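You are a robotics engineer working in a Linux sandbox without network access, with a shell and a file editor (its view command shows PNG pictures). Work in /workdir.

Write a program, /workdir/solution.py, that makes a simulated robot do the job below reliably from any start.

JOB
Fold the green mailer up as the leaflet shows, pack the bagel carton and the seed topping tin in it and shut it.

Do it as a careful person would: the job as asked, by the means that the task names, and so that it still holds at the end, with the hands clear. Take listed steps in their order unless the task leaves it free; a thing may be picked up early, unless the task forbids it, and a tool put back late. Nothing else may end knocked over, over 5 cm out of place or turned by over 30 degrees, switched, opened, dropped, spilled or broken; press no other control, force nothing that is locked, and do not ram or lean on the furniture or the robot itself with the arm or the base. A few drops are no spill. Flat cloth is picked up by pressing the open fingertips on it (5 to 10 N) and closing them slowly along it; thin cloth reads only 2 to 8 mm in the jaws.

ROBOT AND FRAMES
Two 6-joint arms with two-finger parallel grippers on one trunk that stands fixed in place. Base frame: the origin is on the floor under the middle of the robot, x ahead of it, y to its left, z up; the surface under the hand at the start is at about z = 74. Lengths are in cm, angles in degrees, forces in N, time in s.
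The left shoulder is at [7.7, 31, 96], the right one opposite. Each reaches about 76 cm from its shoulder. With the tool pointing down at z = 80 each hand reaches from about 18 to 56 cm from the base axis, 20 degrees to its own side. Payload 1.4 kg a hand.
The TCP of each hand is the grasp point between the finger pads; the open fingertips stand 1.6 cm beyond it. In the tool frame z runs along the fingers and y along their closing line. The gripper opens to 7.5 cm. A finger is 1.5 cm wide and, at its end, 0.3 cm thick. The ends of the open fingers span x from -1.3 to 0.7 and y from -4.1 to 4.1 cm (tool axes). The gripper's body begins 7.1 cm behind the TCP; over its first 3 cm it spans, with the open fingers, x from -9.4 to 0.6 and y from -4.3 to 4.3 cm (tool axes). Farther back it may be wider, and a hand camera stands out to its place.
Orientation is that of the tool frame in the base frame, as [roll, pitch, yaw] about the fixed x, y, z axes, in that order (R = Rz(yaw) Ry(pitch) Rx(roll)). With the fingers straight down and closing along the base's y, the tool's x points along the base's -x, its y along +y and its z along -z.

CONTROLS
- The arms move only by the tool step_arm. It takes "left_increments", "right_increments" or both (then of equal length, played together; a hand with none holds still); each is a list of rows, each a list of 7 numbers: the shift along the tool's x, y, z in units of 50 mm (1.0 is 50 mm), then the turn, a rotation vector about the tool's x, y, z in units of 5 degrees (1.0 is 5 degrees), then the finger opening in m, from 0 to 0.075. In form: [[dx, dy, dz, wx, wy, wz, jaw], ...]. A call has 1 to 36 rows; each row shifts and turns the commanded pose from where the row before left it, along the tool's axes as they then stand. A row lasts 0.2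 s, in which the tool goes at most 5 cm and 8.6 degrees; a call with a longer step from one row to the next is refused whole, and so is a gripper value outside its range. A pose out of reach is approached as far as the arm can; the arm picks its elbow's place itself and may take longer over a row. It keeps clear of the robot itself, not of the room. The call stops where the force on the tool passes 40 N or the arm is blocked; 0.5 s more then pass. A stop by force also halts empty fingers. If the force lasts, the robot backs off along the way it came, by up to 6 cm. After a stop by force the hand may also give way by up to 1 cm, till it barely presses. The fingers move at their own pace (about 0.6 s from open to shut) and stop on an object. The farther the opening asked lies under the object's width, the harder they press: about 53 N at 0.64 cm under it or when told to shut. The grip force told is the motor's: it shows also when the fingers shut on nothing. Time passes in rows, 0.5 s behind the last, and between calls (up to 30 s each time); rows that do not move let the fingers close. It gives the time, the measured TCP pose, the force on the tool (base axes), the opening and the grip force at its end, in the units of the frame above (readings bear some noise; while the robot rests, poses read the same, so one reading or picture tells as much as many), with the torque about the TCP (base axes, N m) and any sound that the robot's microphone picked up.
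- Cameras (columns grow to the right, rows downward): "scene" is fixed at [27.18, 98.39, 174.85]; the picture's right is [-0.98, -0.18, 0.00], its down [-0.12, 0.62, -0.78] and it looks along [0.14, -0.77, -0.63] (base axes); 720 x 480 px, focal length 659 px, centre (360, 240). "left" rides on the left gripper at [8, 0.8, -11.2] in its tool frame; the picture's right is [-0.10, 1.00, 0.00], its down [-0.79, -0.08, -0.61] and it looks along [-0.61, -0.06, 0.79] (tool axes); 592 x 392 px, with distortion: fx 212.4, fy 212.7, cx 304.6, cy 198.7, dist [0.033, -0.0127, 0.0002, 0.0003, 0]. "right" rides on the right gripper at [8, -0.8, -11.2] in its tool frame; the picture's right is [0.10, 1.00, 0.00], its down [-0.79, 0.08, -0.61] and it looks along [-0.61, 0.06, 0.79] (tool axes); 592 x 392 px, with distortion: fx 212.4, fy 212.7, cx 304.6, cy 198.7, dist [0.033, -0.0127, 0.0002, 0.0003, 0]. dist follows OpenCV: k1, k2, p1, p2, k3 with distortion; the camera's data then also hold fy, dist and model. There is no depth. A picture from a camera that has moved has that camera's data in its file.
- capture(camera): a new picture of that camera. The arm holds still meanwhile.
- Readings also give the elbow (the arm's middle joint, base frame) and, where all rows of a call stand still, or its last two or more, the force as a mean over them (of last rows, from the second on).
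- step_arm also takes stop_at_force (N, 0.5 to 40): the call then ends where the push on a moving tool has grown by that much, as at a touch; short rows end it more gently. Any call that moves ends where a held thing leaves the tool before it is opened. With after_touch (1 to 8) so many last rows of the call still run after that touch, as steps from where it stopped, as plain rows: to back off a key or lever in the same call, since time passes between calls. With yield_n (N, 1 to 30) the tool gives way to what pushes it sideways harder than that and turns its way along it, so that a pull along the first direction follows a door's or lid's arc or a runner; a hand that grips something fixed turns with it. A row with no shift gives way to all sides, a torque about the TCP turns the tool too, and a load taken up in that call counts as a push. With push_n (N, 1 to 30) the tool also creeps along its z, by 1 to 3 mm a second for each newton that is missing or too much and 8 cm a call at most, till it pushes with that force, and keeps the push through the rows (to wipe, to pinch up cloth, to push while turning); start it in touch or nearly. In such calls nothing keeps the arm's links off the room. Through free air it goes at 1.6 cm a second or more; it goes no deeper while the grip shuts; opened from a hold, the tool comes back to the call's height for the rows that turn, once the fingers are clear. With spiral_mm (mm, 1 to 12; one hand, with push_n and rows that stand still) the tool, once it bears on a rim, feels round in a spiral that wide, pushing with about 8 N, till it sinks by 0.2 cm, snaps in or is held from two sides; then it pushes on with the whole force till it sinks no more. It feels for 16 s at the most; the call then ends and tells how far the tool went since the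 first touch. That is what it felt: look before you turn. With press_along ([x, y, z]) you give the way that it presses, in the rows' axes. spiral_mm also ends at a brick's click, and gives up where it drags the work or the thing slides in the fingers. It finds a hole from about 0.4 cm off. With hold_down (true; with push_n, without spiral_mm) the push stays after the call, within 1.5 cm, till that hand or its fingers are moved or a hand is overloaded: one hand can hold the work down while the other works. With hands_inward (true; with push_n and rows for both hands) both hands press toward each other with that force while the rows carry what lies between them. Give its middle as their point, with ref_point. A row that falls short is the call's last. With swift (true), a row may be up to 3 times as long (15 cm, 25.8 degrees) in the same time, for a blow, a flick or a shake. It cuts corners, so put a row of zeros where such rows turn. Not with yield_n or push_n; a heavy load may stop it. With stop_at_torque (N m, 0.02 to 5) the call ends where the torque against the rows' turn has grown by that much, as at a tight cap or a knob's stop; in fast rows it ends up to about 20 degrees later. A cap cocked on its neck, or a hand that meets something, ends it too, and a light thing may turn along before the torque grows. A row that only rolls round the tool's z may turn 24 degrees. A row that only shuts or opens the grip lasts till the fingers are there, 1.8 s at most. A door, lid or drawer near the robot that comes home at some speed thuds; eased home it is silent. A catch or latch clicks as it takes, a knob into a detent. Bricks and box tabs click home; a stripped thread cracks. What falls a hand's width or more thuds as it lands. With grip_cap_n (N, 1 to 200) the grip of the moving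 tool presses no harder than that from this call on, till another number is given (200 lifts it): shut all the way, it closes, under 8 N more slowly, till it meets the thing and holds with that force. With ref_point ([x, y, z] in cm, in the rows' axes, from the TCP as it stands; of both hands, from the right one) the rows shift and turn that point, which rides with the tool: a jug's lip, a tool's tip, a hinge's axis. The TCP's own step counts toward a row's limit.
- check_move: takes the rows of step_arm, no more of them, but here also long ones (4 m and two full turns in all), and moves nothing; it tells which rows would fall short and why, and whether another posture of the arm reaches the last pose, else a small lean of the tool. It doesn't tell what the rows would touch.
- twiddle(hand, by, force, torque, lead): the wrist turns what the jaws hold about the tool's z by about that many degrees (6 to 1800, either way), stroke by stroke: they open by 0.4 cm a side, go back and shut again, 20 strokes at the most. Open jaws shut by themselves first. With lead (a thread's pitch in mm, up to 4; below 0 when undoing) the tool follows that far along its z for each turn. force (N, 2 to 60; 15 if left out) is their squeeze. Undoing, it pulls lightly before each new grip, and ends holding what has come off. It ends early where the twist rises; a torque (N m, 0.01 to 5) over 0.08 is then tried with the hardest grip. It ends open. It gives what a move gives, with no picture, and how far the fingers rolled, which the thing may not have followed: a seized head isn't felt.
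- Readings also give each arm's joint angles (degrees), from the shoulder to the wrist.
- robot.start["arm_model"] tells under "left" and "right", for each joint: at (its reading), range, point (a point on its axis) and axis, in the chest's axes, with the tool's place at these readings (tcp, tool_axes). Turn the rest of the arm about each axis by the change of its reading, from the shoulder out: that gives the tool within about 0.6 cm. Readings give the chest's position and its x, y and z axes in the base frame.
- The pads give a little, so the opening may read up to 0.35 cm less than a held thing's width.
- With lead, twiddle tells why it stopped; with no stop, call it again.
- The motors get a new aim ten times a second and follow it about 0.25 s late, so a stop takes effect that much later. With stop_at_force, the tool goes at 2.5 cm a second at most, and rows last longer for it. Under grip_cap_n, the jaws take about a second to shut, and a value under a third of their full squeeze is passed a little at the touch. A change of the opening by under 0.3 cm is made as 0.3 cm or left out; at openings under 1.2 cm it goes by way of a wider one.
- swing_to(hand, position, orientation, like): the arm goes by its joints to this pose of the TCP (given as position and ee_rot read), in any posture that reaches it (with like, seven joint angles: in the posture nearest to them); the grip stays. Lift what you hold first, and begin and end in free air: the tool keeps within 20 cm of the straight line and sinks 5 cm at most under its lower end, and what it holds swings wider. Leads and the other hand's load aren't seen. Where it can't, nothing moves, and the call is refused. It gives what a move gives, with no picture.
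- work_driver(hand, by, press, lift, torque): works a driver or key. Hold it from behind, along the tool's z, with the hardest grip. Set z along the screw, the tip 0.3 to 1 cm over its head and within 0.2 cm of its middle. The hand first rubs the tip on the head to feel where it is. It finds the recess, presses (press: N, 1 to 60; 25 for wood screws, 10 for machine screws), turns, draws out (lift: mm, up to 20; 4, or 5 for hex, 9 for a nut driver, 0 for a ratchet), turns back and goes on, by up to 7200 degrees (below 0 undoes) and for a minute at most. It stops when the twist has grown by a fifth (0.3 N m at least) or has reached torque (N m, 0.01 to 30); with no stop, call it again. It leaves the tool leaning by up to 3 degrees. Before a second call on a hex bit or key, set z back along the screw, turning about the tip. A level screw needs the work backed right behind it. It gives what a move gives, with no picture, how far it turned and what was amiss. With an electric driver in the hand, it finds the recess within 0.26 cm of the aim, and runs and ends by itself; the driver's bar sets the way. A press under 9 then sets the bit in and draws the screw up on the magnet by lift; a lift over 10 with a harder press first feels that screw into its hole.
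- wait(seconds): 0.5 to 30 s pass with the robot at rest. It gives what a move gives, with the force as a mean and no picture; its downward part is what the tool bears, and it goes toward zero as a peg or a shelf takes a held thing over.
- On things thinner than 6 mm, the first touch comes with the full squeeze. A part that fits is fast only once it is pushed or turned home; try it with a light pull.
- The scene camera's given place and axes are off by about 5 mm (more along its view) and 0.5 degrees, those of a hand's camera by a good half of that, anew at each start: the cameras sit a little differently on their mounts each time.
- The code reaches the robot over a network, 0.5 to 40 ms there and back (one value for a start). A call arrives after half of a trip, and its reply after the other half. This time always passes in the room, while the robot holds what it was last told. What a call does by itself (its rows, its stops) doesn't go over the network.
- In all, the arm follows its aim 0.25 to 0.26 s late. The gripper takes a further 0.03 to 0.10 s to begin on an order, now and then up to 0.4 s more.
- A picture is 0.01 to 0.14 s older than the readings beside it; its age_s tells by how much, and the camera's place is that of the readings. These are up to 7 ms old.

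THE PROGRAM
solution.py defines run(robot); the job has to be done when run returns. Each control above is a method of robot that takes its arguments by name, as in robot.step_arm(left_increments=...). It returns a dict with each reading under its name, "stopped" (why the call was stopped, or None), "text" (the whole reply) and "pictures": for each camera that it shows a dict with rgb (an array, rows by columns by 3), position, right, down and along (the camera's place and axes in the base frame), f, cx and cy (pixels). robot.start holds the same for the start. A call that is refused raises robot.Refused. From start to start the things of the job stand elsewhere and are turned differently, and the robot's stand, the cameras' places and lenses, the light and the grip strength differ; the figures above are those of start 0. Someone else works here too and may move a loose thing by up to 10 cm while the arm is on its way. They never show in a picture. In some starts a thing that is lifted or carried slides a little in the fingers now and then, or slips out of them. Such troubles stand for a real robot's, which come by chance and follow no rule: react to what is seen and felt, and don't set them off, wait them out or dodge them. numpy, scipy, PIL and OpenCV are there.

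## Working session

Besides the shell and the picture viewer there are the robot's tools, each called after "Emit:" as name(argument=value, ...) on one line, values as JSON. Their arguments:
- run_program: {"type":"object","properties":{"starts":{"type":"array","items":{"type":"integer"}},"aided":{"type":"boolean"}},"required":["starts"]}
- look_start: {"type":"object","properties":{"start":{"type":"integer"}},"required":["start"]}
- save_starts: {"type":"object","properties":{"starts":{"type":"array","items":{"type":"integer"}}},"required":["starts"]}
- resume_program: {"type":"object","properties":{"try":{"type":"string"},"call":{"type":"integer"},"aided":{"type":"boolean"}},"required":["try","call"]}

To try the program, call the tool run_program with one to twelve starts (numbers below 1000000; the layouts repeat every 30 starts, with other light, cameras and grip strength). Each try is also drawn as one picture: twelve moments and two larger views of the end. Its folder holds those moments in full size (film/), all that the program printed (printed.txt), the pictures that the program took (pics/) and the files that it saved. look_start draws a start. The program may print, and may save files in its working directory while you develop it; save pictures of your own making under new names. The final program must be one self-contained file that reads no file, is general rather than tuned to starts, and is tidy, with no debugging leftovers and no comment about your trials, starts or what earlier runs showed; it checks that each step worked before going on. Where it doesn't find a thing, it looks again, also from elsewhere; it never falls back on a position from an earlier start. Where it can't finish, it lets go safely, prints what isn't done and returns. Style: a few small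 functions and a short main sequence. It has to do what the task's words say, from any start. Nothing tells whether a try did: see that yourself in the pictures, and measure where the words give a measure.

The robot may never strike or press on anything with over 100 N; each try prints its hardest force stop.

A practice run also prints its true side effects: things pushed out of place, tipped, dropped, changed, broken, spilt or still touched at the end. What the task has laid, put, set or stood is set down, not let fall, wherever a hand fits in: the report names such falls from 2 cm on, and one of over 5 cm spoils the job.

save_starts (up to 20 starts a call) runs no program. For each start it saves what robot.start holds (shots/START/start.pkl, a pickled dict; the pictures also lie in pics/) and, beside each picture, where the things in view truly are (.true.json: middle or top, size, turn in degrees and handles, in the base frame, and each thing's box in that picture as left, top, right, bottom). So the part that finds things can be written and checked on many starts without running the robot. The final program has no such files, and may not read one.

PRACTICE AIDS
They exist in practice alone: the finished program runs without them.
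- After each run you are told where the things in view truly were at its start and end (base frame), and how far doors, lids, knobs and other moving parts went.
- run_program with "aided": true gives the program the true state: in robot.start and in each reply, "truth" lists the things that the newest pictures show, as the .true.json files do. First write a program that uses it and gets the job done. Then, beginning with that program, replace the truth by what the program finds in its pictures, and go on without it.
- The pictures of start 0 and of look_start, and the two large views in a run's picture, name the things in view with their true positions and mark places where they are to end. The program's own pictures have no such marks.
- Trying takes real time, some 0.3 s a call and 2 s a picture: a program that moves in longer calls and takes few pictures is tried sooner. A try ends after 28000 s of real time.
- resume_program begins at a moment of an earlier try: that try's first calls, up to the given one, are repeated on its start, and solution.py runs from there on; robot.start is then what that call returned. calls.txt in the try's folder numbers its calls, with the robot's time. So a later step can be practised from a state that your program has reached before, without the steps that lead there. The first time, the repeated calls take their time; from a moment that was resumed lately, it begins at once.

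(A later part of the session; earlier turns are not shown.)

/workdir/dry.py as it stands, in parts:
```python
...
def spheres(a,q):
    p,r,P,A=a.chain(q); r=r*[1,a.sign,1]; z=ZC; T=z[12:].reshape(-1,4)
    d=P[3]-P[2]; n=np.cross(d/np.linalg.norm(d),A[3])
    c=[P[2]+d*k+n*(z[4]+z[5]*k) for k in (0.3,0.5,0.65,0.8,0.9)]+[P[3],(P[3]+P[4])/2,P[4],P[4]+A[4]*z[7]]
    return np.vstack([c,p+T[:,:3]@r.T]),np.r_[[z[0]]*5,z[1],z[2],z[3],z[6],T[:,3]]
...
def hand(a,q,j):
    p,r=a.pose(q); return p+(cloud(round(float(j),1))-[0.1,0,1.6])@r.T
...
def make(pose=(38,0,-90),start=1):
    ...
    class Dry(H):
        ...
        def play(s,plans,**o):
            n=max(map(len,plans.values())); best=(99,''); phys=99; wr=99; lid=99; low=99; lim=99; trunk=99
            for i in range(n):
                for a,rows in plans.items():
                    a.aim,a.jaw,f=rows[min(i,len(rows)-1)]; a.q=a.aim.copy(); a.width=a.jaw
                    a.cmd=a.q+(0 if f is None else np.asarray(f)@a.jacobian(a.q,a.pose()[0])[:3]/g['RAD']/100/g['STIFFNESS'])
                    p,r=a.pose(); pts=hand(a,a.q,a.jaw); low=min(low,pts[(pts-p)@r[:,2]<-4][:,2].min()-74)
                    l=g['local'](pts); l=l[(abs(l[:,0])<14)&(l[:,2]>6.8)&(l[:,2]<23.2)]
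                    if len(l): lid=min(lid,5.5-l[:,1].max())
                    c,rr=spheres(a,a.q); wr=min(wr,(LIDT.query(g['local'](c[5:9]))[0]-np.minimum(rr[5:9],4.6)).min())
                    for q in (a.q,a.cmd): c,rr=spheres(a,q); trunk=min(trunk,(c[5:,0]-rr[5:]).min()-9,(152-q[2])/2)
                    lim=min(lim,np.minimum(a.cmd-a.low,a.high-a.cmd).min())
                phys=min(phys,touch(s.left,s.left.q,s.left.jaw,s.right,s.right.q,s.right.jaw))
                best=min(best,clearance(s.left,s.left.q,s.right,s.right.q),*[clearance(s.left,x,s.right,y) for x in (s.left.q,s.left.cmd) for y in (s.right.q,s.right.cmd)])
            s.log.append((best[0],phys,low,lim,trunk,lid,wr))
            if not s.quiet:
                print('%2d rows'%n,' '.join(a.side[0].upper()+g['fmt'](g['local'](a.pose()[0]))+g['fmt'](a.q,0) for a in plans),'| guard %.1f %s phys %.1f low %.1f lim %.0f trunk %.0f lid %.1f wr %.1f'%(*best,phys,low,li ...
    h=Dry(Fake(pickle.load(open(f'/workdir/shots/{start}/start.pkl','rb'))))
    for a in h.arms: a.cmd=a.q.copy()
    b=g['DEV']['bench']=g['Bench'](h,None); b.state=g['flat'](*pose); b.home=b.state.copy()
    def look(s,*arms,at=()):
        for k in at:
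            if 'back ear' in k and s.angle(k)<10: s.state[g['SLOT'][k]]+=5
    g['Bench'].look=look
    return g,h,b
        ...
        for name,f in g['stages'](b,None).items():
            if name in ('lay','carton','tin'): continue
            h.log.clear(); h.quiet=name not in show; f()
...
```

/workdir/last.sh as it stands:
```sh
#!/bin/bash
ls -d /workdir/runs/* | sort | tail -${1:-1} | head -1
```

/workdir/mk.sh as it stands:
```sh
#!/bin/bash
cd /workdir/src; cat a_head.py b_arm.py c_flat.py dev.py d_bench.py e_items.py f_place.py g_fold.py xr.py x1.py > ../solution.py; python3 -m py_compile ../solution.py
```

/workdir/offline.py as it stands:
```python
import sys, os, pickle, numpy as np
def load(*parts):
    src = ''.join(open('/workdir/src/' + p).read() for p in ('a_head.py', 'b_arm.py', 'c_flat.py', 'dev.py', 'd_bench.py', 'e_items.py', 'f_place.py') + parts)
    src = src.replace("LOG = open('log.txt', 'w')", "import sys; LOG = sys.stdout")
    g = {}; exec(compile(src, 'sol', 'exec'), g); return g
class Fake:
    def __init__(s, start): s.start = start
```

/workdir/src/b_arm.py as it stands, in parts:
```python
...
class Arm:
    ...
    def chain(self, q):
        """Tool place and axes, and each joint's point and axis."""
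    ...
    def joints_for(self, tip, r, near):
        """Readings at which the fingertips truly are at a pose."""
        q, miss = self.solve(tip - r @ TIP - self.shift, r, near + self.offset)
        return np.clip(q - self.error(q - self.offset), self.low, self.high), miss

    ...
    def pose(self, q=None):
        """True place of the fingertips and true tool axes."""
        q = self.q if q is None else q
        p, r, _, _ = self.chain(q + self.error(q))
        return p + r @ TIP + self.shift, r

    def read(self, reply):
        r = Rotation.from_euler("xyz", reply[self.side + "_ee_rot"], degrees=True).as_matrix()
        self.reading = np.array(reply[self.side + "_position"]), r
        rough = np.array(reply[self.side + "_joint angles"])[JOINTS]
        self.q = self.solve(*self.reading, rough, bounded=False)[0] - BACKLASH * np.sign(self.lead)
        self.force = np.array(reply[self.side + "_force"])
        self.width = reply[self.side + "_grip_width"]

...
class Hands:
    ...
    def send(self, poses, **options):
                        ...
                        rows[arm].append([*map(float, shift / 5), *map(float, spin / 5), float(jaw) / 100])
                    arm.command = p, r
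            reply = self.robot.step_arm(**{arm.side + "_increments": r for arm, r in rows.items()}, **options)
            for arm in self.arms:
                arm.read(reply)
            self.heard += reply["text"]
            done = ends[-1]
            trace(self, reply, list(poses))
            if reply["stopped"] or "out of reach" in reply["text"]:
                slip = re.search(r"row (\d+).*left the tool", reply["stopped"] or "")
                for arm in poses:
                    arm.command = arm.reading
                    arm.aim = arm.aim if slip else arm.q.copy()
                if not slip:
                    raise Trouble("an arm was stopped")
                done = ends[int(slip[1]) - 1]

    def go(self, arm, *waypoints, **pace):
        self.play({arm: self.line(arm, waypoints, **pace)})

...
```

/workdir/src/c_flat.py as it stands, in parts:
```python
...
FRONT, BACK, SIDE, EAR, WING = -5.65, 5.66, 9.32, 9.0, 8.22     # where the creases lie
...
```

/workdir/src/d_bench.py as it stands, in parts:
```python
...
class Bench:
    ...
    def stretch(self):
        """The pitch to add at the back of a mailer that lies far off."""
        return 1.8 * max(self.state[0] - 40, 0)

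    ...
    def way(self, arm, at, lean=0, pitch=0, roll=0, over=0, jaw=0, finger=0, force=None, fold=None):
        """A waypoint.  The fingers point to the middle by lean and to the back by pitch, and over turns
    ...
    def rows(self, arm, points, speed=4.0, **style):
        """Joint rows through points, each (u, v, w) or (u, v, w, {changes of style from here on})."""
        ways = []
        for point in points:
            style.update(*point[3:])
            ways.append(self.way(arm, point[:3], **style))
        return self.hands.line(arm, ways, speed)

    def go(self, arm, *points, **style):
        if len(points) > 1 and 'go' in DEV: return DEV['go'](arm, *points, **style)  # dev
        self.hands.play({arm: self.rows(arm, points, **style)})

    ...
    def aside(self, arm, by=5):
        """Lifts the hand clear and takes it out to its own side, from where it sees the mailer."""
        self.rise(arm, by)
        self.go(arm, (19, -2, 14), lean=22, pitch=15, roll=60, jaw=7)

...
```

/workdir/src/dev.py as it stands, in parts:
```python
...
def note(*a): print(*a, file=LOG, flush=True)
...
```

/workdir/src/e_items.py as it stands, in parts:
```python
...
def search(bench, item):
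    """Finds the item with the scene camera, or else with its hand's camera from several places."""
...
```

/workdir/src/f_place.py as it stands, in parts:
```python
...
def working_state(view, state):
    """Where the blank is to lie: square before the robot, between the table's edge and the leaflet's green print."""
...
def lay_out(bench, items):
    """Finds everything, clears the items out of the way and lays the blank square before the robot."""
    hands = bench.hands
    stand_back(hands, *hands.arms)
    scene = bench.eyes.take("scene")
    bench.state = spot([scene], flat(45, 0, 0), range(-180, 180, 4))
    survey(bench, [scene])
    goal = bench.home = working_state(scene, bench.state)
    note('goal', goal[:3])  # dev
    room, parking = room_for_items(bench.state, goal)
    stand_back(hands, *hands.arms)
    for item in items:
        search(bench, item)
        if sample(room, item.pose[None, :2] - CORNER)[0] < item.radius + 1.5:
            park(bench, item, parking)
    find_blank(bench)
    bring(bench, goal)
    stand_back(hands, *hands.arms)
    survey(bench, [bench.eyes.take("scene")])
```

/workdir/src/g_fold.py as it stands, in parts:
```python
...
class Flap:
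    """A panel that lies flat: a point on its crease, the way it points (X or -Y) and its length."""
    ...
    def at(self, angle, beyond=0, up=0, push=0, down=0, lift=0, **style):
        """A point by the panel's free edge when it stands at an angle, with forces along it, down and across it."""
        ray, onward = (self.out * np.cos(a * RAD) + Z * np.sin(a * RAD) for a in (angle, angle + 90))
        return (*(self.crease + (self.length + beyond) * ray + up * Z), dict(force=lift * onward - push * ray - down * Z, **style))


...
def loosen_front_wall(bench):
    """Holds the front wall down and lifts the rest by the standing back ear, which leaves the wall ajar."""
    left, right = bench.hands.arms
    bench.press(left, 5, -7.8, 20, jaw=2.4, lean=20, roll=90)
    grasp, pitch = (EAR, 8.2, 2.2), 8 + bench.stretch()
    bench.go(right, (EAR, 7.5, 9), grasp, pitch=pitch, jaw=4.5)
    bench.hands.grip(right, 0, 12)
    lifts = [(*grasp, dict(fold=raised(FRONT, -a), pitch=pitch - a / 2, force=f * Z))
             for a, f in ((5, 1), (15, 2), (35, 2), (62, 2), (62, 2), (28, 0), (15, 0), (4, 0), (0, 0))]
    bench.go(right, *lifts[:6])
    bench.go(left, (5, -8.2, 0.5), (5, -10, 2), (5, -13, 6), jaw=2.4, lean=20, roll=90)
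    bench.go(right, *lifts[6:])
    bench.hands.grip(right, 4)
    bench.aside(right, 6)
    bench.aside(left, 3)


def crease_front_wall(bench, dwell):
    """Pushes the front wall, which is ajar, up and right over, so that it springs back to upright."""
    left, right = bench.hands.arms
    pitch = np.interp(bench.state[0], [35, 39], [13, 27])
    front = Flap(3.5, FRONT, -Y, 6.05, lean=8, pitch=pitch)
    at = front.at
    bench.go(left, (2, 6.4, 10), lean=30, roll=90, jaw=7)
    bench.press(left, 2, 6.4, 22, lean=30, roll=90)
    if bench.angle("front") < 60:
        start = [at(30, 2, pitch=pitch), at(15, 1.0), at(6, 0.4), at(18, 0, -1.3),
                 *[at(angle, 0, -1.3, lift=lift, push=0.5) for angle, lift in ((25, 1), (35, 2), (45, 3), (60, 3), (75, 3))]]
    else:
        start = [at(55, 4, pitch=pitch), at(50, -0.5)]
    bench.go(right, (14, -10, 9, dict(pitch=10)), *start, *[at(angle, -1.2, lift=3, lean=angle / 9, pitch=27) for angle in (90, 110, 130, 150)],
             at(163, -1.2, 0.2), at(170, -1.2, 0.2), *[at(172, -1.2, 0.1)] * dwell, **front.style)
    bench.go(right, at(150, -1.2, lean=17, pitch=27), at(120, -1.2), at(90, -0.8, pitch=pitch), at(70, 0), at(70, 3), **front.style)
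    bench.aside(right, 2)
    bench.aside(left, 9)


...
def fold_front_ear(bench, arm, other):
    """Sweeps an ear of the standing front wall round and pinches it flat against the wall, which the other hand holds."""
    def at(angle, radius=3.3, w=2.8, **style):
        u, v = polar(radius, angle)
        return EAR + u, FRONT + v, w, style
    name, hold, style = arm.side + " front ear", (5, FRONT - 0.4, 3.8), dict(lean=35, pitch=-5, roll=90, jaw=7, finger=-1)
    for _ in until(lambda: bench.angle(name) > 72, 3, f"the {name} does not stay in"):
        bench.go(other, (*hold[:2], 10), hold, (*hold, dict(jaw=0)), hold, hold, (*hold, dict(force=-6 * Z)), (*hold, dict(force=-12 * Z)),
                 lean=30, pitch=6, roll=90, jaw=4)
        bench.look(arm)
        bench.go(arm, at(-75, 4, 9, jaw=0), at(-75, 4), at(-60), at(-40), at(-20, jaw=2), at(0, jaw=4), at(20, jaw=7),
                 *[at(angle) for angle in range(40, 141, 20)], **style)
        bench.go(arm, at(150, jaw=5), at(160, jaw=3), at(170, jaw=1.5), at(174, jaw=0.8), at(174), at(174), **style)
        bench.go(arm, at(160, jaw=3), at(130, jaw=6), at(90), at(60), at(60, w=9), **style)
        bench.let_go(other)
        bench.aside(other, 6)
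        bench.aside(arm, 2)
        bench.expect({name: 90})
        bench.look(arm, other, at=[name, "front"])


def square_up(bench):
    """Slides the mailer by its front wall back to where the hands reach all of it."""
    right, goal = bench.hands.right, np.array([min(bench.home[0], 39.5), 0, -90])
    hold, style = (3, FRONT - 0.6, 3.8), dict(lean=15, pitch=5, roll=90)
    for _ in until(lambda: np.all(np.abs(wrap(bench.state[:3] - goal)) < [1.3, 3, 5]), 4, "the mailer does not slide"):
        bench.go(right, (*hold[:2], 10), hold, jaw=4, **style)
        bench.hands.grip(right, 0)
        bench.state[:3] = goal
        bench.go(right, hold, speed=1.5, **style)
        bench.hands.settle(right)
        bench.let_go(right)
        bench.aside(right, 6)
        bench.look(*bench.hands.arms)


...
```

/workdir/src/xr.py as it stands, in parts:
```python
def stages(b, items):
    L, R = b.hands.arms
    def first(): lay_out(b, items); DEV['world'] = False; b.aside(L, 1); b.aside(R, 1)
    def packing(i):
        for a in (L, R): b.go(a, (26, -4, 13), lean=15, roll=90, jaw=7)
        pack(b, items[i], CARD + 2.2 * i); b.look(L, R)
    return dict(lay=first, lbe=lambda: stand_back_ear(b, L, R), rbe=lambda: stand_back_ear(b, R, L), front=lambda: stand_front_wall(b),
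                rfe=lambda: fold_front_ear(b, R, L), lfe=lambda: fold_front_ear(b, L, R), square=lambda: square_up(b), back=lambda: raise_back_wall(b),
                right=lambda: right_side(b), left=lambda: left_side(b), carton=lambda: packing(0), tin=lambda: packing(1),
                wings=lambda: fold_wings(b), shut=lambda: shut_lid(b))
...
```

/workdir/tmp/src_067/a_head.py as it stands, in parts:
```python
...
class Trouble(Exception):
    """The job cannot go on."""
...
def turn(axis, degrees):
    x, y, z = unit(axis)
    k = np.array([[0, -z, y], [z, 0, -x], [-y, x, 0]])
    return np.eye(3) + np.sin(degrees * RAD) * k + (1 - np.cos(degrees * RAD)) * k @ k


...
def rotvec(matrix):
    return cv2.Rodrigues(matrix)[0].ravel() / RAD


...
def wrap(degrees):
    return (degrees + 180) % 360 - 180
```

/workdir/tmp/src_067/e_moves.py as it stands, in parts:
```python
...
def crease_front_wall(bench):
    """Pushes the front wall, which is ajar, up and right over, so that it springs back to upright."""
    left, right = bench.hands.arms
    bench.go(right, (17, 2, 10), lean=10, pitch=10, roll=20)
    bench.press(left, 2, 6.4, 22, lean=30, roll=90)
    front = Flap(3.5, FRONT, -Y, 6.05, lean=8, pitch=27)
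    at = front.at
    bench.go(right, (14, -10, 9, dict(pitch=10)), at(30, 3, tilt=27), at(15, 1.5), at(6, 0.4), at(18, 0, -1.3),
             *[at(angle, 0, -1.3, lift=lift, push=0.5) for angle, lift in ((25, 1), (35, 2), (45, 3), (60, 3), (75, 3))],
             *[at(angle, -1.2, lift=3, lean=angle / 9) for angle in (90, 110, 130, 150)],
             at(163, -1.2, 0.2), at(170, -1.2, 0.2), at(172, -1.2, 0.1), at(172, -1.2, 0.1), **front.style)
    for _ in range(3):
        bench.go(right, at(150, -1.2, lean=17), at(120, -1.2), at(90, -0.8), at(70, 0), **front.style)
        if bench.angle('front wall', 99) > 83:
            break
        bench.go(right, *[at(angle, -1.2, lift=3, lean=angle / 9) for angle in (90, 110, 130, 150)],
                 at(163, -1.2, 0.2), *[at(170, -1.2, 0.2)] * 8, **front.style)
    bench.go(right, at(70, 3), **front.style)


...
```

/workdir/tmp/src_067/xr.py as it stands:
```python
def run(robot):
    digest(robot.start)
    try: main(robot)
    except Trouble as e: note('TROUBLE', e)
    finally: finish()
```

Emit:
run_program(starts=[20,25], aided=true)

```text
start 20: the program ran to its end; ended at 159 s after 123 calls; force stops 1, the hardest at 53 N; side effects: post box right back ear is still touched; picture: runs/074_start20/film.png
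truly, at the start (base frame, cm): green mailer middle [46.4, -5.0, 74.1], turned -85.0 degrees; bagel carton middle [51.9, 32.2, 75.1], turned -96.0 degrees; green mailer inside top [46.8, -4.9, 74.3], turned -85.0 degrees; seed topping tin middle [65.1, -36.6, 74.8], turned -48.0 degrees; green mailer right inner wall middle [48.2, -24.3, 74.1], turned to 0.0 degrees (shut 90.0, open 0.0); green mailer right wall top middle [47.9, -20.9, 74.1], turned to 0.0 degrees (shut 90.0, open 0.0); green mailer right front ear middle [38.8, -17.2, 74.1], turned to -0.0 degrees (shut 90.0, open 0.0); green mailer left inner wall middle [44.5, 14.3, 74.1], turned to 0.0 degrees (shut 90.0, open 0.0)
truly, at the end (base frame, cm): green mailer middle [43.2, -0.6, 74.2], turned -90.0 degrees; bagel carton middle [52.0, 37.0, 75.1], turned 1.0 degrees; green mailer inside top [43.6, -0.6, 74.3], turned -90.0 degrees; seed topping tin middle [65.1, -36.6, 74.8], turned -48.0 degrees; green mailer right back ear middle [51.8, -9.7, 76.7], turned to 89.4 degrees (shut 90.0, open 0.0); green mailer right outer wall middle [43.1, -13.1, 74.2], turned to 0.0 degrees (shut 90.0, open 0.0); green mailer back wall middle [52.0, -0.7, 74.1], turned to -0.0 degrees (shut 90.0, open 0.0); green mailer front wall middle [34.5, -0.5, 74.1], turned to -0.0 degrees (shut 90.0, open 0.0); green mailer right wall top middle [43.1, -16.6, 74.2], turned to 0.1 degrees (shut 90.0, open 0.0); green mailer right lid wing middle [60.6, -11.2, 74.2], turned to 0.1 degrees (shut 90.0, open 0.0); green mailer left front ear middle [34.6, 11.0, 74.2], turned to 0.1 degrees (shut 90.0, open 0.0); green mailer right inner wall middle [43.1, -20.0, 74.2], turned to -0.0 degrees (shut 90.0, open 0.0); green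 mailer lid middle [60.7, -0.7, 74.2], turned to 0.1 degrees (shut 90.0, open 0.0); green mailer left outer wall middle [43.3, 11.9, 74.2], turned to 0.3 degrees (shut 90.0, open 0.0); green mailer left back ear middle [52.0, 8.4, 76.7], turned to 89.3 degrees (shut 90.0, open 0.0); green mailer left wall top middle [43.3, 15.4, 74.2], turned to 0.1 degrees (shut 90.0, open 0.0)
truly, parts that move: green mailer right inner wall turns from 90 (shut) to 0 (open) degrees: 0 at the start, 0 to 0 on the way, -0 at the end; green mailer right wall top turns from 90 (shut) to 0 (open) degrees: 0 at the start, 0 to 0.1 on the way, 0.1 at the end; green mailer right front ear turns from 90 (shut) to 0 (open) degrees: -0 at the start, -0 to -0 on the way, 0 at the end; green mailer left inner wall turns from 90 (shut) to 0 (open) degrees: 0 at the start, 0 to 0 on the way, -0 at the end; green mailer right outer wall turns from 90 (shut) to 0 (open) degrees: -0 at the start, -0 to -0 on the way, 0 at the end; green mailer left wall top turns from 90 (shut) to 0 (open) degrees: 0 at the start, 0 to 0.1 on the way, 0.1 at the end; green mailer left front ear turns from 90 (shut) to 0 (open) degrees: -0 at the start, -0 to 0.1 on the way, 0.1 at the end; green mailer left outer wall turns from 90 (shut) to 0 (open) degrees: -0 at the start, -0 to 0.3 on the way, 0.3 at the end

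start 25: the program ran to its end; ended at 200 s after 154 calls; force stops 0; side effects: post box is still touched; post box back is still touched; picture: runs/074_start25/film.png
truly, at the start (base frame, cm): green mailer middle [44.5, -23.5, 74.1], turned -14.0 degrees; bagel carton middle [33.4, 28.3, 75.1], turned -153.0 degrees; green mailer inside top [44.6, -23.1, 74.3], turned -14.0 degrees; seed topping tin middle [35.7, -54.3, 74.8], turned -74.0 degrees; green mailer left front ear middle [31.2, -29.1, 74.1], turned to -0.0 degrees (shut 90.0, open 0.0); green mailer front wall middle [42.3, -32.0, 74.1], turned to 0.0 degrees (shut 90.0, open 0.0); green mailer left outer wall middle [32.3, -20.4, 74.1], turned to -0.0 degrees (shut 90.0, open 0.0); green mailer left wall top middle [29.0, -19.6, 74.1], turned to 0.0 degrees (shut 90.0, open 0.0); green mailer right front ear middle [53.5, -34.7, 74.1], turned to -0.0 degrees (shut 90.0, open 0.0); green mailer left inner wall middle [25.6, -18.7, 74.1], turned to 0.0 degrees (shut 90.0, open 0.0); green mailer right outer wall middle [56.6, -26.5, 74.1], turned to -0.0 degrees (shut 90.0, open 0.0); green mailer left back ear middle [35.4, -12.3, 74.1], turned to 0.0 degrees (shut 90.0, open 0.0); green mailer back wall middle [46.6, -14.9, 74.1], turned to -0.0 degrees (shut 90.0, open 0.0); green mailer right wall top middle [60.0, -27.4, 74.1], turned to 0.0 degrees (shut 90.0, open 0.0); green mailer right inner wall middle [63.3, -28.2, 74.1], turned to 0.0 degrees (shut 90.0, open 0.0); green mailer right back ear middle [57.7, -17.9, 74.1], turned to 0.0 degrees (shut 90.0, open 0.0)
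truly, at the end (base frame, cm): green mailer middle [36.2, 0.3, 74.1], turned -91.0 degrees; bagel carton middle [32.6, 38.0, 75.1], turned 180.0 degrees; green mailer inside top [36.6, 0.3, 74.3], turned -91.0 degrees; seed topping tin middle [35.7, -54.3, 74.8], turned -74.0 degrees; green mailer back wall middle [45.0, 0.2, 74.1], turned to -0.0 degrees (shut 90.0, open 0.0); green mailer left back ear middle [45.0, 9.1, 76.7], turned to 92.8 degrees (shut 90.0, open 0.0); green mailer front wall middle [27.8, 0.4, 75.5], turned to 26.3 degrees (shut 90.0, open 0.0); green mailer right front ear middle [27.8, -11.1, 75.5], turned to 0.8 degrees (shut 90.0, open 0.0); green mailer lid middle [53.7, 0.1, 74.2], turned to 0.0 degrees (shut 90.0, open 0.0); green mailer left outer wall middle [36.4, 12.8, 74.2], turned to 0.5 degrees (shut 90.0, open 0.0); green mailer right back ear middle [44.8, -8.8, 76.7], turned to 89.7 degrees (shut 90.0, open 0.0); green mailer left lid wing middle [53.8, 10.6, 74.2], turned to 0.2 degrees (shut 90.0, open 0.0); green mailer left wall top middle [36.4, 16.3, 74.2], turned to 0.0 degrees (shut 90.0, open 0.0); green mailer left front ear middle [28.0, 11.9, 75.5], turned to 0.1 degrees (shut 90.0, open 0.0); green mailer right outer wall middle [36.1, -12.2, 74.2], turned to 0.3 degrees (shut 90.0, open 0.0); green mailer right lid wing middle [53.6, -10.4, 74.2], turned to 0.2 degrees (shut 90.0, open 0.0)
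truly, parts that move: green mailer left front ear turns from 90 (shut) to 0 (open) degrees: -0 at the start, -0 to 0.4 on the way, 0.1 at the end; green mailer front wall turns from 90 (shut) to 0 (open) degrees: 0 at the start, 0 to 26.5 on the way, 26.3 at the end; green mailer left outer wall turns from 90 (shut) to 0 (open) degrees: -0 at the start, -0 to 2.6 on the way, 0.5 at the end; green mailer left wall top turns from 90 (shut) to 0 (open) degrees: 0 at the start, 0 to 0 on the way, 0 at the end; green mailer right front ear turns from 90 (shut) to 0 (open) degrees: -0 at the start, -0 to 0.8 on the way, 0.8 at the end; green mailer left inner wall turns from 90 (shut) to 0 (open) degrees: 0 at the start, 0 to 0 on the way, 0 at the end; green mailer right outer wall turns from 90 (shut) to 0 (open) degrees: -0 at the start, -0 to 0.5 on the way, 0.3 at the end; green mailer left back ear turns from 90 (shut) to 0 (open) degrees: 0 at the start, 0 to 172 on the way, 92.8 at the end
```

```bash
cd /workdir && grep SEE runs/074_start20/log.txt | tail -9 | cut -c1-90;  tail -5 runs/074_start20/log.txt | cut -c1-250;  tail -4 runs/074_start25/log.txt | cut -c1-250; grep -E "[rl]be=1[0-9][0-9]( |$)" runs/074*/log.txt | cut -d: -f2 | cut -c1-120
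```

```text
  SEE (43.1 -0.3 -90.1) err (-0.04 0.09 -0.14)   
  SEE (43.0 -0.4 -90.2) err (-0.08 -0.04 -0.18) 365 lbe=-3/0 
  SEE (43.0 -0.5 -90.2) err (-0.07 -0.08 -0.22) 354 lbe=5/8 
  SEE (43.0 -0.5 -90.3) err (-0.09 -0.13 -0.27) 359 lbe=12/15 
  SEE (43.1 -0.5 -90.6) err (-0.14 -0.00 0.36) 372 lbe=92/89 
  SEE (43.0 -0.4 -90.7) err (-0.08 0.10 0.32) 442 rbe=-1/0 
  SEE (43.0 -0.4 -90.6) err (-0.11 0.13 0.42) 444 rbe=9/10 
  SEE (43.0 -0.4 -90.6) err (-0.12 0.14 0.43) 444 rbe=16/17 
  SEE (43.0 -0.4 -90.6) err (-0.11 0.10 0.41) 469 rbe=91/90 
120  R(8.4 3.9 11.2) e(-0.6 -1.7 2.7) F(-0 1 0) j0.1 M(43.2 -0.6 -91) lbe=89 rbe=90 stopped in row 5 (right hand): the held thing left the tool; the commanded pose is now the measured one 
121  R(9.0 5.5 8.6) e(-0.0 -0.1 0.1) F(3 -7 0) j0.1   
122  L(-2.6 -9.9 10.2) e(2.4 3.1 4.2) F(0 3 -0) j2.4   
123  R(8.7 7.7 5.5) e(-0.3 -0.5 3.3) F(-2 3 0) j0.1 M(43.2 -0.6 -90) rbe=89 stopped in row 3 (right hand): the force on the tool passed its limit at 53 N (the readings are from after the stop); the commanded pose is now the measured one 
TROUBLE an arm was stopped
152  L(-2.0 6.4 10.1) e(-0.0 0.0 0.1) F(-5 -9 -0) j7.0   
153  L(-2.3 6.2 0.1) e(-0.3 -0.2 -0.2) F(1 3 20) j7.0   
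154  R(3.5 -12.8 3.6) e(-0.0 -12.0 2.9) F(6 -1 3) j0.0   ["right hand out of reach, approached as far as the arm can: row 10 (row 10: the arm would meet the robot's body; short by 2.4 cm and 1.0 degrees)"]
TROUBLE an arm was stopped
77  L(-6.2 8.9 0.8) e(-0.7 0.2 0.1) F(-0 3 5) j0.0 M(43.2 -0.5 -91) lbe=172  
106  R(6.1 8.6 0.5) e(0.6 -0.1 -0.1) F(3 -6 8) j0.0 rbe=172  
91  L(-6.1 8.8 0.7) e(-0.6 0.1 0.0) F(-4 -3 9) j0.0 M(36.1 0.3 -91) lbe=172  
98  L(-5.9 8.9 0.7) e(-0.4 0.2 0.0) F(-3 -7 8) j0.0 lbe=172  
127  R(6.0 8.7 0.7) e(0.5 0.0 0.0) F(3 -1 9) j0.0 rbe=172  
```

```bash
cd /workdir && for d in runs/0[4-7]*; do grep -h "left the tool" $d/log.txt 2>/dev/null | cut -c1-70 | sed "s|^|${d:5:3} |"; done | head -20
cat > src/x1.py <<'E'
FROM, UNTIL, SLOW = ('074_start25', 153, 'front'), 'front', ()
def custom(b, items):
    h = b.hands; R = h.right; robot = h.robot
    b.go(h.left, (2, 6.4, 0.5), (2, 6.4, 10), lean=30, roll=90, jaw=7); b.aside(h.left, 1)
    for lean, pitch, roll in [(8, 17, 90), (8, 5, 90), (8, 27, 90), (30, 17, 90), (30, 27, 90), (45, 27, 90), (8, 17, 60)]:
        for w in (6, 0.6):
            pts = [(3.5, -6, 10), (3.5, -6, w)] + [(3.5, v, w) for v in np.arange(-7, -19, -1.)]
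            ways = [b.way(R, p, lean=lean, pitch=pitch, roll=roll) for p in pts]
            q = R.aim; p0, r0 = R.command; rows = []
            for tip, r, *_ in ways:
                q, _ = R.joints_for(tip, r, q); p, r = R.chain(q)[:2]
                rows.append([*map(float, r0.T @ (p - p0) / 5), *map(float, rotvec(r0.T @ r) / 5), 0.0]); p0, r0 = p, r
            t = robot.check_move(right_increments=rows)['text']
            m = re.search(r'\(row (\d+): ([^;]*);', t)
            note(lean, pitch, roll, 'w', w, 'ok' if not m else (round(ways[int(m[1]) - 1][0][0], 1), m[2]))
E
./mk.sh
```

```text
044 158  R(8.6 0.0 2.2) e(-0.3 0.0 0.0) F(-0 -1 -0) j1.3 M(40.2 -2.4 -91) 
045 158  R(8.6 -0.0 2.2) e(-0.3 0.0 0.0) F(-0 -1 -0) j1.3 riw=105 row=90 r
047 158  R(8.6 -0.0 2.2) e(-0.3 0.0 0.0) F(-0 -1 -0) j1.3 riw=105 row=90 r
056 136  R(9.5 1.3 5.7) e(0.5 1.3 3.3) F(-3 -2 7) j0.4 M(41.7 -1.9 -86 til
066 275  R(1.9 -2.2 9.0) e(-0.1 0.7 1.0) F(0 -0 1) j4.6 M(40.7 -3.0 -91) l
074 120  R(8.4 3.9 11.2) e(-0.6 -1.7 2.7) F(-0 1 0) j0.1 M(43.2 -0.6 -91) 
```

Emit:
resume_program(try="074_start25", call=153, aided=true)

```text
start 25: the program ran to its end; ended at 202 s after 17 calls; force stops 0; side effects: none; picture: runs/075_start25/film.png
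truly, at the start (base frame, cm): green mailer middle [44.5, -23.5, 74.1], turned -14.0 degrees; bagel carton middle [33.4, 28.3, 75.1], turned -153.0 degrees; green mailer inside top [44.6, -23.1, 74.3], turned -14.0 degrees; seed topping tin middle [35.7, -54.3, 74.8], turned -74.0 degrees; green mailer left front ear middle [31.2, -29.1, 74.1], turned to -0.0 degrees (shut 90.0, open 0.0); green mailer front wall middle [42.3, -32.0, 74.1], turned to 0.0 degrees (shut 90.0, open 0.0); green mailer left outer wall middle [32.3, -20.4, 74.1], turned to -0.0 degrees (shut 90.0, open 0.0); green mailer left wall top middle [29.0, -19.6, 74.1], turned to 0.0 degrees (shut 90.0, open 0.0); green mailer right front ear middle [53.5, -34.7, 74.1], turned to -0.0 degrees (shut 90.0, open 0.0); green mailer left inner wall middle [25.6, -18.7, 74.1], turned to 0.0 degrees (shut 90.0, open 0.0); green mailer right outer wall middle [56.6, -26.5, 74.1], turned to -0.0 degrees (shut 90.0, open 0.0); green mailer left back ear middle [35.4, -12.3, 74.1], turned to 0.0 degrees (shut 90.0, open 0.0); green mailer back wall middle [46.6, -14.9, 74.1], turned to -0.0 degrees (shut 90.0, open 0.0); green mailer right wall top middle [60.0, -27.4, 74.1], turned to 0.0 degrees (shut 90.0, open 0.0); green mailer right inner wall middle [63.3, -28.2, 74.1], turned to 0.0 degrees (shut 90.0, open 0.0); green mailer right back ear middle [57.7, -17.9, 74.1], turned to 0.0 degrees (shut 90.0, open 0.0)
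truly, at the end (base frame, cm): green mailer middle [36.2, 0.3, 74.2], turned -91.0 degrees; bagel carton middle [32.6, 38.0, 75.1], turned 180.0 degrees; green mailer inside top [36.6, 0.3, 74.3], turned -91.0 degrees; seed topping tin middle [35.7, -54.3, 74.8], turned -74.0 degrees; green mailer right inner wall middle [36.0, -19.1, 74.2], turned to 0.1 degrees (shut 90.0, open 0.0); green mailer left inner wall middle [36.5, 19.7, 74.2], turned to 0.0 degrees (shut 90.0, open 0.0); green mailer right wall top middle [36.0, -15.7, 74.2], turned to 0.0 degrees (shut 90.0, open 0.0); green mailer left wall top middle [36.4, 16.3, 74.2], turned to 0.0 degrees (shut 90.0, open 0.0); green mailer right outer wall middle [36.1, -12.2, 74.2], turned to 0.3 degrees (shut 90.0, open 0.0); green mailer right front ear middle [27.8, -11.1, 75.5], turned to 0.8 degrees (shut 90.0, open 0.0); green mailer left outer wall middle [36.4, 12.8, 74.2], turned to 0.5 degrees (shut 90.0, open 0.0); green mailer left front ear middle [28.0, 11.9, 75.5], turned to 0.1 degrees (shut 90.0, open 0.0); green mailer left back ear middle [45.0, 9.1, 76.7], turned to 92.8 degrees (shut 90.0, open 0.0); green mailer right back ear middle [44.8, -8.8, 76.7], turned to 89.7 degrees (shut 90.0, open 0.0); green mailer front wall middle [27.8, 0.4, 75.5], turned to 26.3 degrees (shut 90.0, open 0.0); green mailer left lid wing middle [53.8, 10.6, 74.2], turned to 0.2 degrees (shut 90.0, open 0.0)
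truly, parts that move: green mailer left front ear turns from 90 (shut) to 0 (open) degrees: -0 at the start, -0 to 0.4 on the way, 0.1 at the end; green mailer front wall turns from 90 (shut) to 0 (open) degrees: 0 at the start, 0 to 26.5 on the way, 26.3 at the end; green mailer left outer wall turns from 90 (shut) to 0 (open) degrees: -0 at the start, -0 to 2.6 on the way, 0.5 at the end; green mailer left wall top turns from 90 (shut) to 0 (open) degrees: 0 at the start, 0 to 0 on the way, 0 at the end; green mailer right front ear turns from 90 (shut) to 0 (open) degrees: -0 at the start, -0 to 0.8 on the way, 0.8 at the end; green mailer left inner wall turns from 90 (shut) to 0 (open) degrees: 0 at the start, 0 to 0 on the way, 0 at the end; green mailer right outer wall turns from 90 (shut) to 0 (open) degrees: -0 at the start, -0 to 0.5 on the way, 0.3 at the end; green mailer left back ear turns from 90 (shut) to 0 (open) degrees: 0 at the start, 0 to 172 on the way, 92.8 at the end
```

```bash
cd /workdir && tail -14 $(./last.sh)/log.txt | cut -c1-150
```

```text
8 17 90 w 6 (np.float64(24.2), "the arm would meet the robot's body")
8 17 90 w 0.6 (np.float64(25.2), "the arm would meet the robot's body")
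8 5 90 w 6 (np.float64(22.2), "the arm would meet the robot's body")
8 5 90 w 0.6 (np.float64(23.2), "the arm would meet the robot's body")
8 27 90 w 6 (np.float64(26.2), "the arm would meet the robot's body")
8 27 90 w 0.6 (np.float64(26.2), "the arm would meet the robot's body")
30 17 90 w 6 (np.float64(24.2), "the arm would meet the robot's body")
30 17 90 w 0.6 (np.float64(25.2), "the arm would meet the robot's body")
30 27 90 w 6 (np.float64(25.2), "the arm would meet the robot's body")
30 27 90 w 0.6 (np.float64(26.2), "the arm would meet the robot's body")
45 27 90 w 6 (np.float64(25.2), "the arm would meet the robot's body")
45 27 90 w 0.6 (np.float64(26.2), "the arm would meet the robot's body")
8 17 60 w 6 (np.float64(24.2), "the arm would meet the robot's body")
8 17 60 w 0.6 (np.float64(25.2), "the arm would meet the robot's body")
```

```bash
cd /workdir && python3 - <<'E'
p='src/b_arm.py'; s=open(p).read()
old=s[s.index('            if reply["stopped"] or "out of reach"'):s.index('    def go(self, arm, *waypoints')]
new='''            if reply["stopped"] or "out of reach" in reply["text"]:
                slip = re.search(r"row (\\d+) \\((\\w+) hand.*left the tool", reply["stopped"] or "")
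                for arm in self.arms if reply["stopped"] else poses:
                    arm.command = arm.reading
                if not slip or getattr(self, slip[2]).jaw < 0.5:
                    for arm in self.arms:
                        arm.aim = arm.q.copy()
                    raise Trouble("something slipped from the fingers" if slip else "an arm was stopped")
                done = ends[int(slip[1]) - 1]

'''
s=s.replace(old,new)
open(p,'w').write(s)

p='src/g_fold.py'; s=open(p).read()
s=s.replace('''    bench.go(right, *lifts[6:])
''','''    bench.state[:3] = bench.home + [0, 0, 25]
    bench.go(right, *lifts[5:], speed=2)
''')
s=s.replace('''    """Holds the front wall down and lifts the rest by the standing back ear, which leaves the wall ajar."""''','''    """Holds the front wall down and lifts the rest by the standing back ear, which leaves the wall ajar.
    It is set down askew, which gives a hand room between the wall and the robot."""''')
s=s.replace('''    pitch = np.interp(bench.state[0], [35, 39], [13, 27])
    front = Flap(3.5, FRONT, -Y, 6.05, lean=8, pitch=pitch)''','''    front = Flap(7, FRONT, -Y, 6.05, lean=12, pitch=25)''')
s=s.replace("at(30, 2, pitch=pitch), at(15, 1.0)","at(35, 1.6, pitch=25), at(15, 0.7)").replace("at(55, 4, pitch=pitch)","at(55, 3, pitch=25)")
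s=s.replace("lean=angle / 9, pitch=27)","lean=angle / 9)").replace("at(150, -1.2, lean=17, pitch=27), at(120, -1.2), at(90, -0.8, pitch=pitch)","at(150, -1.2, lean=17), at(120, -1.2), at(90, -0.8)")
s=s.replace("right, goal = bench.hands.right, np.array([min(bench.home[0], 39.5), 0, -90])","right = bench.hands.right")
s=s.replace("wrap(bench.state[:3] - goal)) < [1.3, 3, 5])","wrap(bench.state[:3] - bench.home)) < [1, 3, 5])").replace("bench.state[:3] = goal","bench.state[:3] = bench.home")
open(p,'w').write(s)
p='src/f_place.py'; s=open(p).read()
s=s.replace("    goal = bench.home = working_state(scene, bench.state)\n","    goal = working_state(scene, bench.state)\n    bench.home = np.array([min(goal[0], max(goal[0] - 2.8, 39)), 0, -90])\n")
open(p,'w').write(s)
p='src/xr.py'; s=open(p).read()
s=s.replace("square=lambda: square_up(b), back=","back=").replace("rfe=lambda","square=lambda: square_up(b), rfe=lambda")
open(p,'w').write(s)
s=open('dry.py').read()
s=s.replace("b.home=b.state.copy()","b.home=np.array([min(pose[0],max(pose[0]-2.8,39)),0,-90])")
s=s.replace("(152-q[2])/2)","(152-q[2])/2); p,r=a.pose(q); p=p-8*r[:,2]; trunk=min(trunk,p[0]-23.2+99*(abs(p[1])>25))")
open('dry.py','w').write(s)
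E
./mk.sh;  python3 dry.py none 35,0,-90 44,0,-90 2>&1 | cut -c1-150; python3 dry.py front 35,0,-90 | cut -c1-190 | sed -n 10,17p
```

```text
POSE 35,0,-90
Traceback (most recent call last):
  File "/workdir/dry.py", line 82, in <module>
    h.log.clear(); h.quiet=name not in show; f()
                                             ~^^
  File "sol", line 1295, in <lambda>
  File "sol", line 1015, in stand_back_ear
  File "sol", line 716, in until
Trouble: the left back ear does not standTraceback (most recent call last):
  File "/workdir/dry.py", line 82, in <module>
    h.log.clear(); h.quiet=name not in show; f()
                                             ~^^
  File "sol", line 1295, in <lambda>
  File "sol", line 1015, in stand_back_ear
  File "sol", line 716, in until
Trouble: the left back ear does not stand
```

```bash
cd /workdir && sed -i "s/s.angle(k)<10: s.state\[g\['SLOT'\]\[k\]\]+=5/s.angle(k)<11: s.state[g['SLOT'][k]]+=6/" dry.py;  python3 dry.py none 35,0,-90 44,0,-90 2>&1 | cut -c1-150 | grep -v -E "^  (wings|shut|left|right|.be)"; python3 dry.py front 35,0,-90 | cut -c1-190 | grep rows | sed -n 10,14p
```

```text
POSE 35,0,-90
  front  guard 3.8 phys 1.1 low 3.9 lim 15 trunk -3.0 lid -11.2 wr -3.8
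  square guard 6.3 phys 4.6 low 7.9 lim 41 trunk 4.8 lid 1.7 wr 4.7
  rfe    guard 3.8 phys 1.9 low 5.7 lim 29 trunk -0.5 lid 2.5 wr 2.6
  lfe    guard 3.8 phys 1.9 low 5.7 lim 29 trunk 2.4 lid 2.5 wr 2.4
  back   guard 6.5 phys 8.9 low 2.4 lim 27 trunk 7.0 lid -12.0 wr -3.2
POSE 44,0,-90
  front  guard 3.8 phys 1.1 low 3.9 lim 26 trunk 2.3 lid -10.1 wr -3.7
  square guard 6.8 phys 5.0 low 7.9 lim 35 trunk 11.0 lid 1.7 wr 4.4
  rfe    guard 3.8 phys 1.9 low 5.7 lim 40 trunk 5.7 lid 2.5 wr 2.5
  lfe    guard 3.8 phys 1.9 low 5.7 lim 43 trunk 8.3 lid 2.5 wr 2.3
  back   guard 6.5 phys 9.0 low 2.4 lim 15 trunk 7.0 lid -12.0 wr -3.2
 5 rows L(-2.0 6.4 10.0)(33 23 108 22 75 -28) | guard 13.3 body/body phys 10.0 low 13.8 lim 35 trunk 2 lid -6.6 wr 2.9
 7 rows L(-2.0 6.4 0.3)(33 36 115 3 75 -28) | guard 14.6 body/body phys 11.6 low 3.9 lim 54 trunk 9 lid -6.6 wr -3.8
25 rows R(7.0 -0.9 0.8)(39 27 134 -9 81 -70) | guard 3.8 body/body phys 1.1 low 4.0 lim 15 trunk -3 lid 4.4 wr 6.3
 5 rows R(7.0 -8.8 8.5)(43 -2 146 7 83 -66) | guard 4.0 body/body phys 2.5 low 5.7 lim 26 trunk 2 lid 6.5 wr 6.9
 3 rows R(7.0 -8.8 10.5)(43 -6 144 13 83 -66) | guard 12.0 j4/body phys 9.6 low 11.8 lim 27 trunk 3 lid 13.8 wr 14.8
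```

```bash
cd /workdir && cat > tmp/a.py <<'E'
import sys; sys.path.insert(0,'/workdir')
from dry import *
g,h,b=make((35,0,-90)); L,R=h.arms; h.quiet=True
Flap,FRONT,Y=g['Flap'],g['FRONT'],g['Y']
for yaw,y in ((-65,0),(-65,3),(-65,6),(-55,4)):
  for pitch in (25,18):
    for lean in (12,0,-8):
        b.state[:3]=35,y,yaw
        f=Flap(7,FRONT,-Y,6.05,lean=lean,pitch=pitch); at=f.at; o=[]
        for p in [at(35,1.6),at(15,.7),at(6,.4),at(45,0,-1.3,lift=3)]:
            st=dict(f.style); st.update(p[3]); tip,r,*_=b.way(R,p[:3],**st)
            q,m=R.joints_for(tip,r,np.array([30,30,90,40,90,0.])); c,rr=spheres(R,q)
            o.append(((c[5:,0]-rr[5:]).min()-9,q[2],(tip-8*r[:,2])[0]-23.2))
        o=np.array(o); print(yaw,y,pitch,lean,'wrist %.1f q3 %.0f body %.1f'%(o[:,0].min(),o[:,1].max(),o[:,2].min()))
E
python3 tmp/a.py; python3 -c "
import pickle;print(pickle.load(open('shots/1/start.pkl','rb'))['arm_model']['right']['range'])"
```

```text
-65 0 25 12 wrist 2.4 q3 158 body 1.3
-65 0 25 0 wrist 1.7 q3 152 body 0.7
-65 0 25 -8 wrist 1.2 q3 148 body 0.2
-65 0 18 12 wrist 4.7 q3 152 body 2.2
-65 0 18 0 wrist 3.8 q3 146 body 1.5
-65 0 18 -8 wrist 3.3 q3 142 body 1.0
-65 3 25 12 wrist 2.6 q3 152 body 1.3
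-65 3 25 0 wrist 1.9 q3 146 body 0.7
-65 3 25 -8 wrist 1.3 q3 141 body 0.2
-65 3 18 12 wrist 4.9 q3 146 body 2.2
-65 3 18 0 wrist 4.0 q3 140 body 1.5
-65 3 18 -8 wrist 3.4 q3 135 body 1.0
-65 6 25 12 wrist 2.8 q3 146 body 1.3
-65 6 25 0 wrist 2.0 q3 139 body 0.7
-65 6 25 -8 wrist 1.5 q3 134 body 0.2
-65 6 18 12 wrist 5.0 q3 140 body 2.2
-65 6 18 0 wrist 4.1 q3 133 body 1.5
-65 6 18 -8 wrist 3.5 q3 128 body 1.0
-55 4 25 12 wrist 5.0 q3 151 body 3.9
-55 4 25 0 wrist 3.5 q3 148 body 3.1
-55 4 25 -8 wrist 2.6 q3 145 body 2.5
-55 4 18 12 wrist 7.3 q3 144 body 4.7
-55 4 18 0 wrist 5.6 q3 141 body 3.8
-55 4 18 -8 wrist 4.6 q3 138 body 3.2
[[-148.0, 173.0], [-88.0, 118.0], [0.0, 0.0], [2.0, 175.0], [-88.0, 88.0], [2.0, 178.0], [-118.0, 118.0]]
```

```bash
cd /workdir && sed -i 's/bench.home + \[0, 0, 25\]/bench.home + [0, 3, 28]/; s/Flap(7, FRONT, -Y, 6.05, lean=12, pitch=25)/Flap(7, FRONT, -Y, 6.05, lean=3, pitch=23)/; s/at(35, 1.6, pitch=25)/at(35, 1.6, pitch=23)/; s/at(55, 3, pitch=25)/at(55, 3, pitch=23)/; s/(14, -10, 9, dict(pitch=10))/(14, -9, 9, dict(pitch=8))/; s/lift=3, lean=angle \/ 9) for/lift=3, lean=angle \/ 4 - 17) for/; s/at(150, -1.2, lean=17)/at(150, -1.2, lean=20)/; s/at(90, -0.8), at(70, 0), at(70, 3), \*\*front.style/at(90, -0.8, lean=5), at(70, 0), at(70, 3), **front.style/' src/g_fold.py; sed -i "s/if name in ('lay','carton','tin'): continue/if name in ('lay','carton','tin'): continue\n            if name=='square': [b.go(a,(19,-2,14),lean=22,pitch=15,roll=60) for a in h.arms]/" dry.py; python3 dry.py rfe 35,0,-90 44,0,-90 2>&1 | cut -c1-150 | grep -E "^  (front|square|rfe)|POSE|trunk -"
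```

```text
POSE 35,0,-90
  front  guard 3.4 phys 1.1 low 3.9 lim 18 trunk -2.1 lid -11.2 wr -3.8
  square guard 8.9 phys 8.6 low 7.9 lim 40 trunk 4.8 lid 1.7 wr 4.6
17 rows L(-5.0 -6.1 3.8)(43 16 137 1 73 -41) | guard 14.8 body/body phys 11.8 low 7.3 lim 27 trunk -1 lid 8.0 wr 6.4
  rfe    guard 3.8 phys 1.9 low 5.7 lim 27 trunk -1.4 lid 2.5 wr 2.6
POSE 44,0,-90
  front  guard 3.4 phys 1.1 low 3.9 lim 9 trunk 4.1 lid -10.1 wr -3.7
  square guard 9.3 phys 9.0 low 7.9 lim 33 trunk 11.0 lid 1.7 wr 4.2
  rfe    guard 3.8 phys 1.9 low 5.7 lim 37 trunk 4.8 lid 2.5 wr 2.5
```

```bash
cd /workdir && sed -i 's/(\*hold\[:2\], 10), hold/(*hold[:2], 8.5), hold/g' src/g_fold.py; python3 dry.py front 35,0,-90 | grep -E "trunk -" | cut -c1-150;  python3 dry.py front 44,0,-90 | grep -E "lim [0-9] |lim 1[0-3] " | cut -c1-150; python3 dry.py none 35,0,-90 | grep rfe
```

```text
 4 rows L(-5.0 -13.0 6.0)(55 10 134 19 79 -33) | guard 7.3 j5b/cam phys 5.5 low 4.7 lim 39 trunk -1 lid 9.2 wr 6.7
 3 rows L(-7.9 -10.5 9.0)(55 6 130 27 79 -33) | guard 14.8 j5b/body phys 13.0 low 10.2 lim 39 trunk -1 lid 10.2 wr 10.6
 9 rows L(-19.0 -2.0 14.0)(33 -27 146 35 93 4) | guard 16.4 j5b/body phys 14.0 low 13.8 lim 27 trunk -2 lid 2.8 wr 10.5
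 5 rows L(-19.0 -2.0 14.0)(33 -27 146 35 93 4) | guard 15.4 body/body phys 11.9 low 14.1 lim 27 trunk -2 lid -5.5 wr 2.7
  front  guard 3.4 phys 1.1 low 3.9 lim 18 trunk -2.1 lid -11.2 wr -3.8
 4 rows L(-19.0 -2.0 14.0)(33 -27 146 35 93 4) | guard 25.9 body/body phys 22.7 low 17.9 lim 27 trunk -2 lid 6.4 wr 13.5
  rfe    guard 3.8 phys 1.9 low 5.7 lim 27 trunk -1.4 lid 2.5 wr 2.6
 4 rows R(9.0 8.1 8.2)(32 76 13 74 91 4) | guard 7.5 j5b/j4 phys 6.3 low 6.6 lim 9 trunk 28 lid -10.1 wr -0.5
  front  guard 3.4 phys 1.1 low 3.9 lim 9 trunk 4.1 lid -10.1 wr -3.7
  rfe    guard 3.8 phys 1.9 low 5.7 lim 27 trunk -1.4 lid 2.5 wr 2.6
```

```bash
cd /workdir && python3 - <<'E'
p='src/d_bench.py'; s=open(p).read()
s=s.replace("self.go(arm, (19, -2, 14), lean=22, pitch=15, roll=60, jaw=7)","self.go(arm, (19, -1, 14), lean=22, pitch=15, roll=60, jaw=7, fold=(Z, turn(Z, -arm.sign * (self.state[2] + 90))))")
open(p,'w').write(s)
p='src/g_fold.py'; s=open(p).read()
s=s.replace("(5, -8.2, 0.5), (5, -10, 2), (5, -13, 6), jaw=2.4,","(5, -8.2, 0.5), (6, -9, 3), (15, -8, 7), jaw=2.4,")
s=s.replace("(EAR, 8.2, 2.2), 8 + bench.stretch()","(EAR, 8.2, 2.2), 14 + bench.stretch()")
open(p,'w').write(s)
E
python3 dry.py none 35,0,-90 39,0,-90 41.5,0,-90 44,0,-90 2>&1 | cut -c1-150 | grep -E "^  (front|square|rfe)|POSE|MISS"; python3 dry.py rfe 35,0,-90 | grep -E "trunk -" | cut -c1-150; echo "FROM, UNTIL, SLOW = None, 'shut', ()" > src/x1.py; ./mk.sh
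```

```text
POSE 35,0,-90
  front  guard 3.4 phys 1.1 low 3.9 lim 26 trunk 1.3 lid -10.3 wr -3.8
  square guard 8.9 phys 8.6 low 7.9 lim 41 trunk 4.8 lid 0.9 wr 4.6
  rfe    guard 3.8 phys 1.9 low 5.7 lim 27 trunk -1.4 lid 1.9 wr 2.6
POSE 39,0,-90
  front  guard 3.4 phys 1.1 low 3.9 lim 21 trunk 5.0 lid -10.3 wr -3.7
  square guard 9.2 phys 8.9 low 7.9 lim 37 trunk 8.8 lid 0.9 wr 4.3
  rfe    guard 3.8 phys 1.9 low 5.7 lim 33 trunk 2.6 lid 1.9 wr 2.5
POSE 41.5,0,-90
  front  guard 3.4 phys 1.1 low 3.9 lim 30 trunk 5.2 lid -9.9 wr -3.7
  square guard 9.2 phys 8.9 low 7.9 lim 37 trunk 8.8 lid 0.9 wr 4.3
  rfe    guard 3.8 phys 1.9 low 5.7 lim 33 trunk 2.6 lid 1.9 wr 2.5
POSE 44,0,-90
  front  guard 3.4 phys 1.1 low 3.9 lim 30 trunk 7.0 lid -9.2 wr -3.7
  square guard 9.3 phys 9.0 low 7.9 lim 34 trunk 11.0 lid 0.9 wr 4.2
  rfe    guard 3.8 phys 1.9 low 5.7 lim 36 trunk 4.8 lid 1.9 wr 2.5
17 rows L(-5.0 -6.1 3.8)(43 16 137 1 73 -41) | guard 15.4 body/body phys 12.3 low 7.3 lim 27 trunk -1 lid 8.0 wr 6.4
  rfe    guard 3.8 phys 1.9 low 5.7 lim 27 trunk -1.4 lid 1.9 wr 2.6
```

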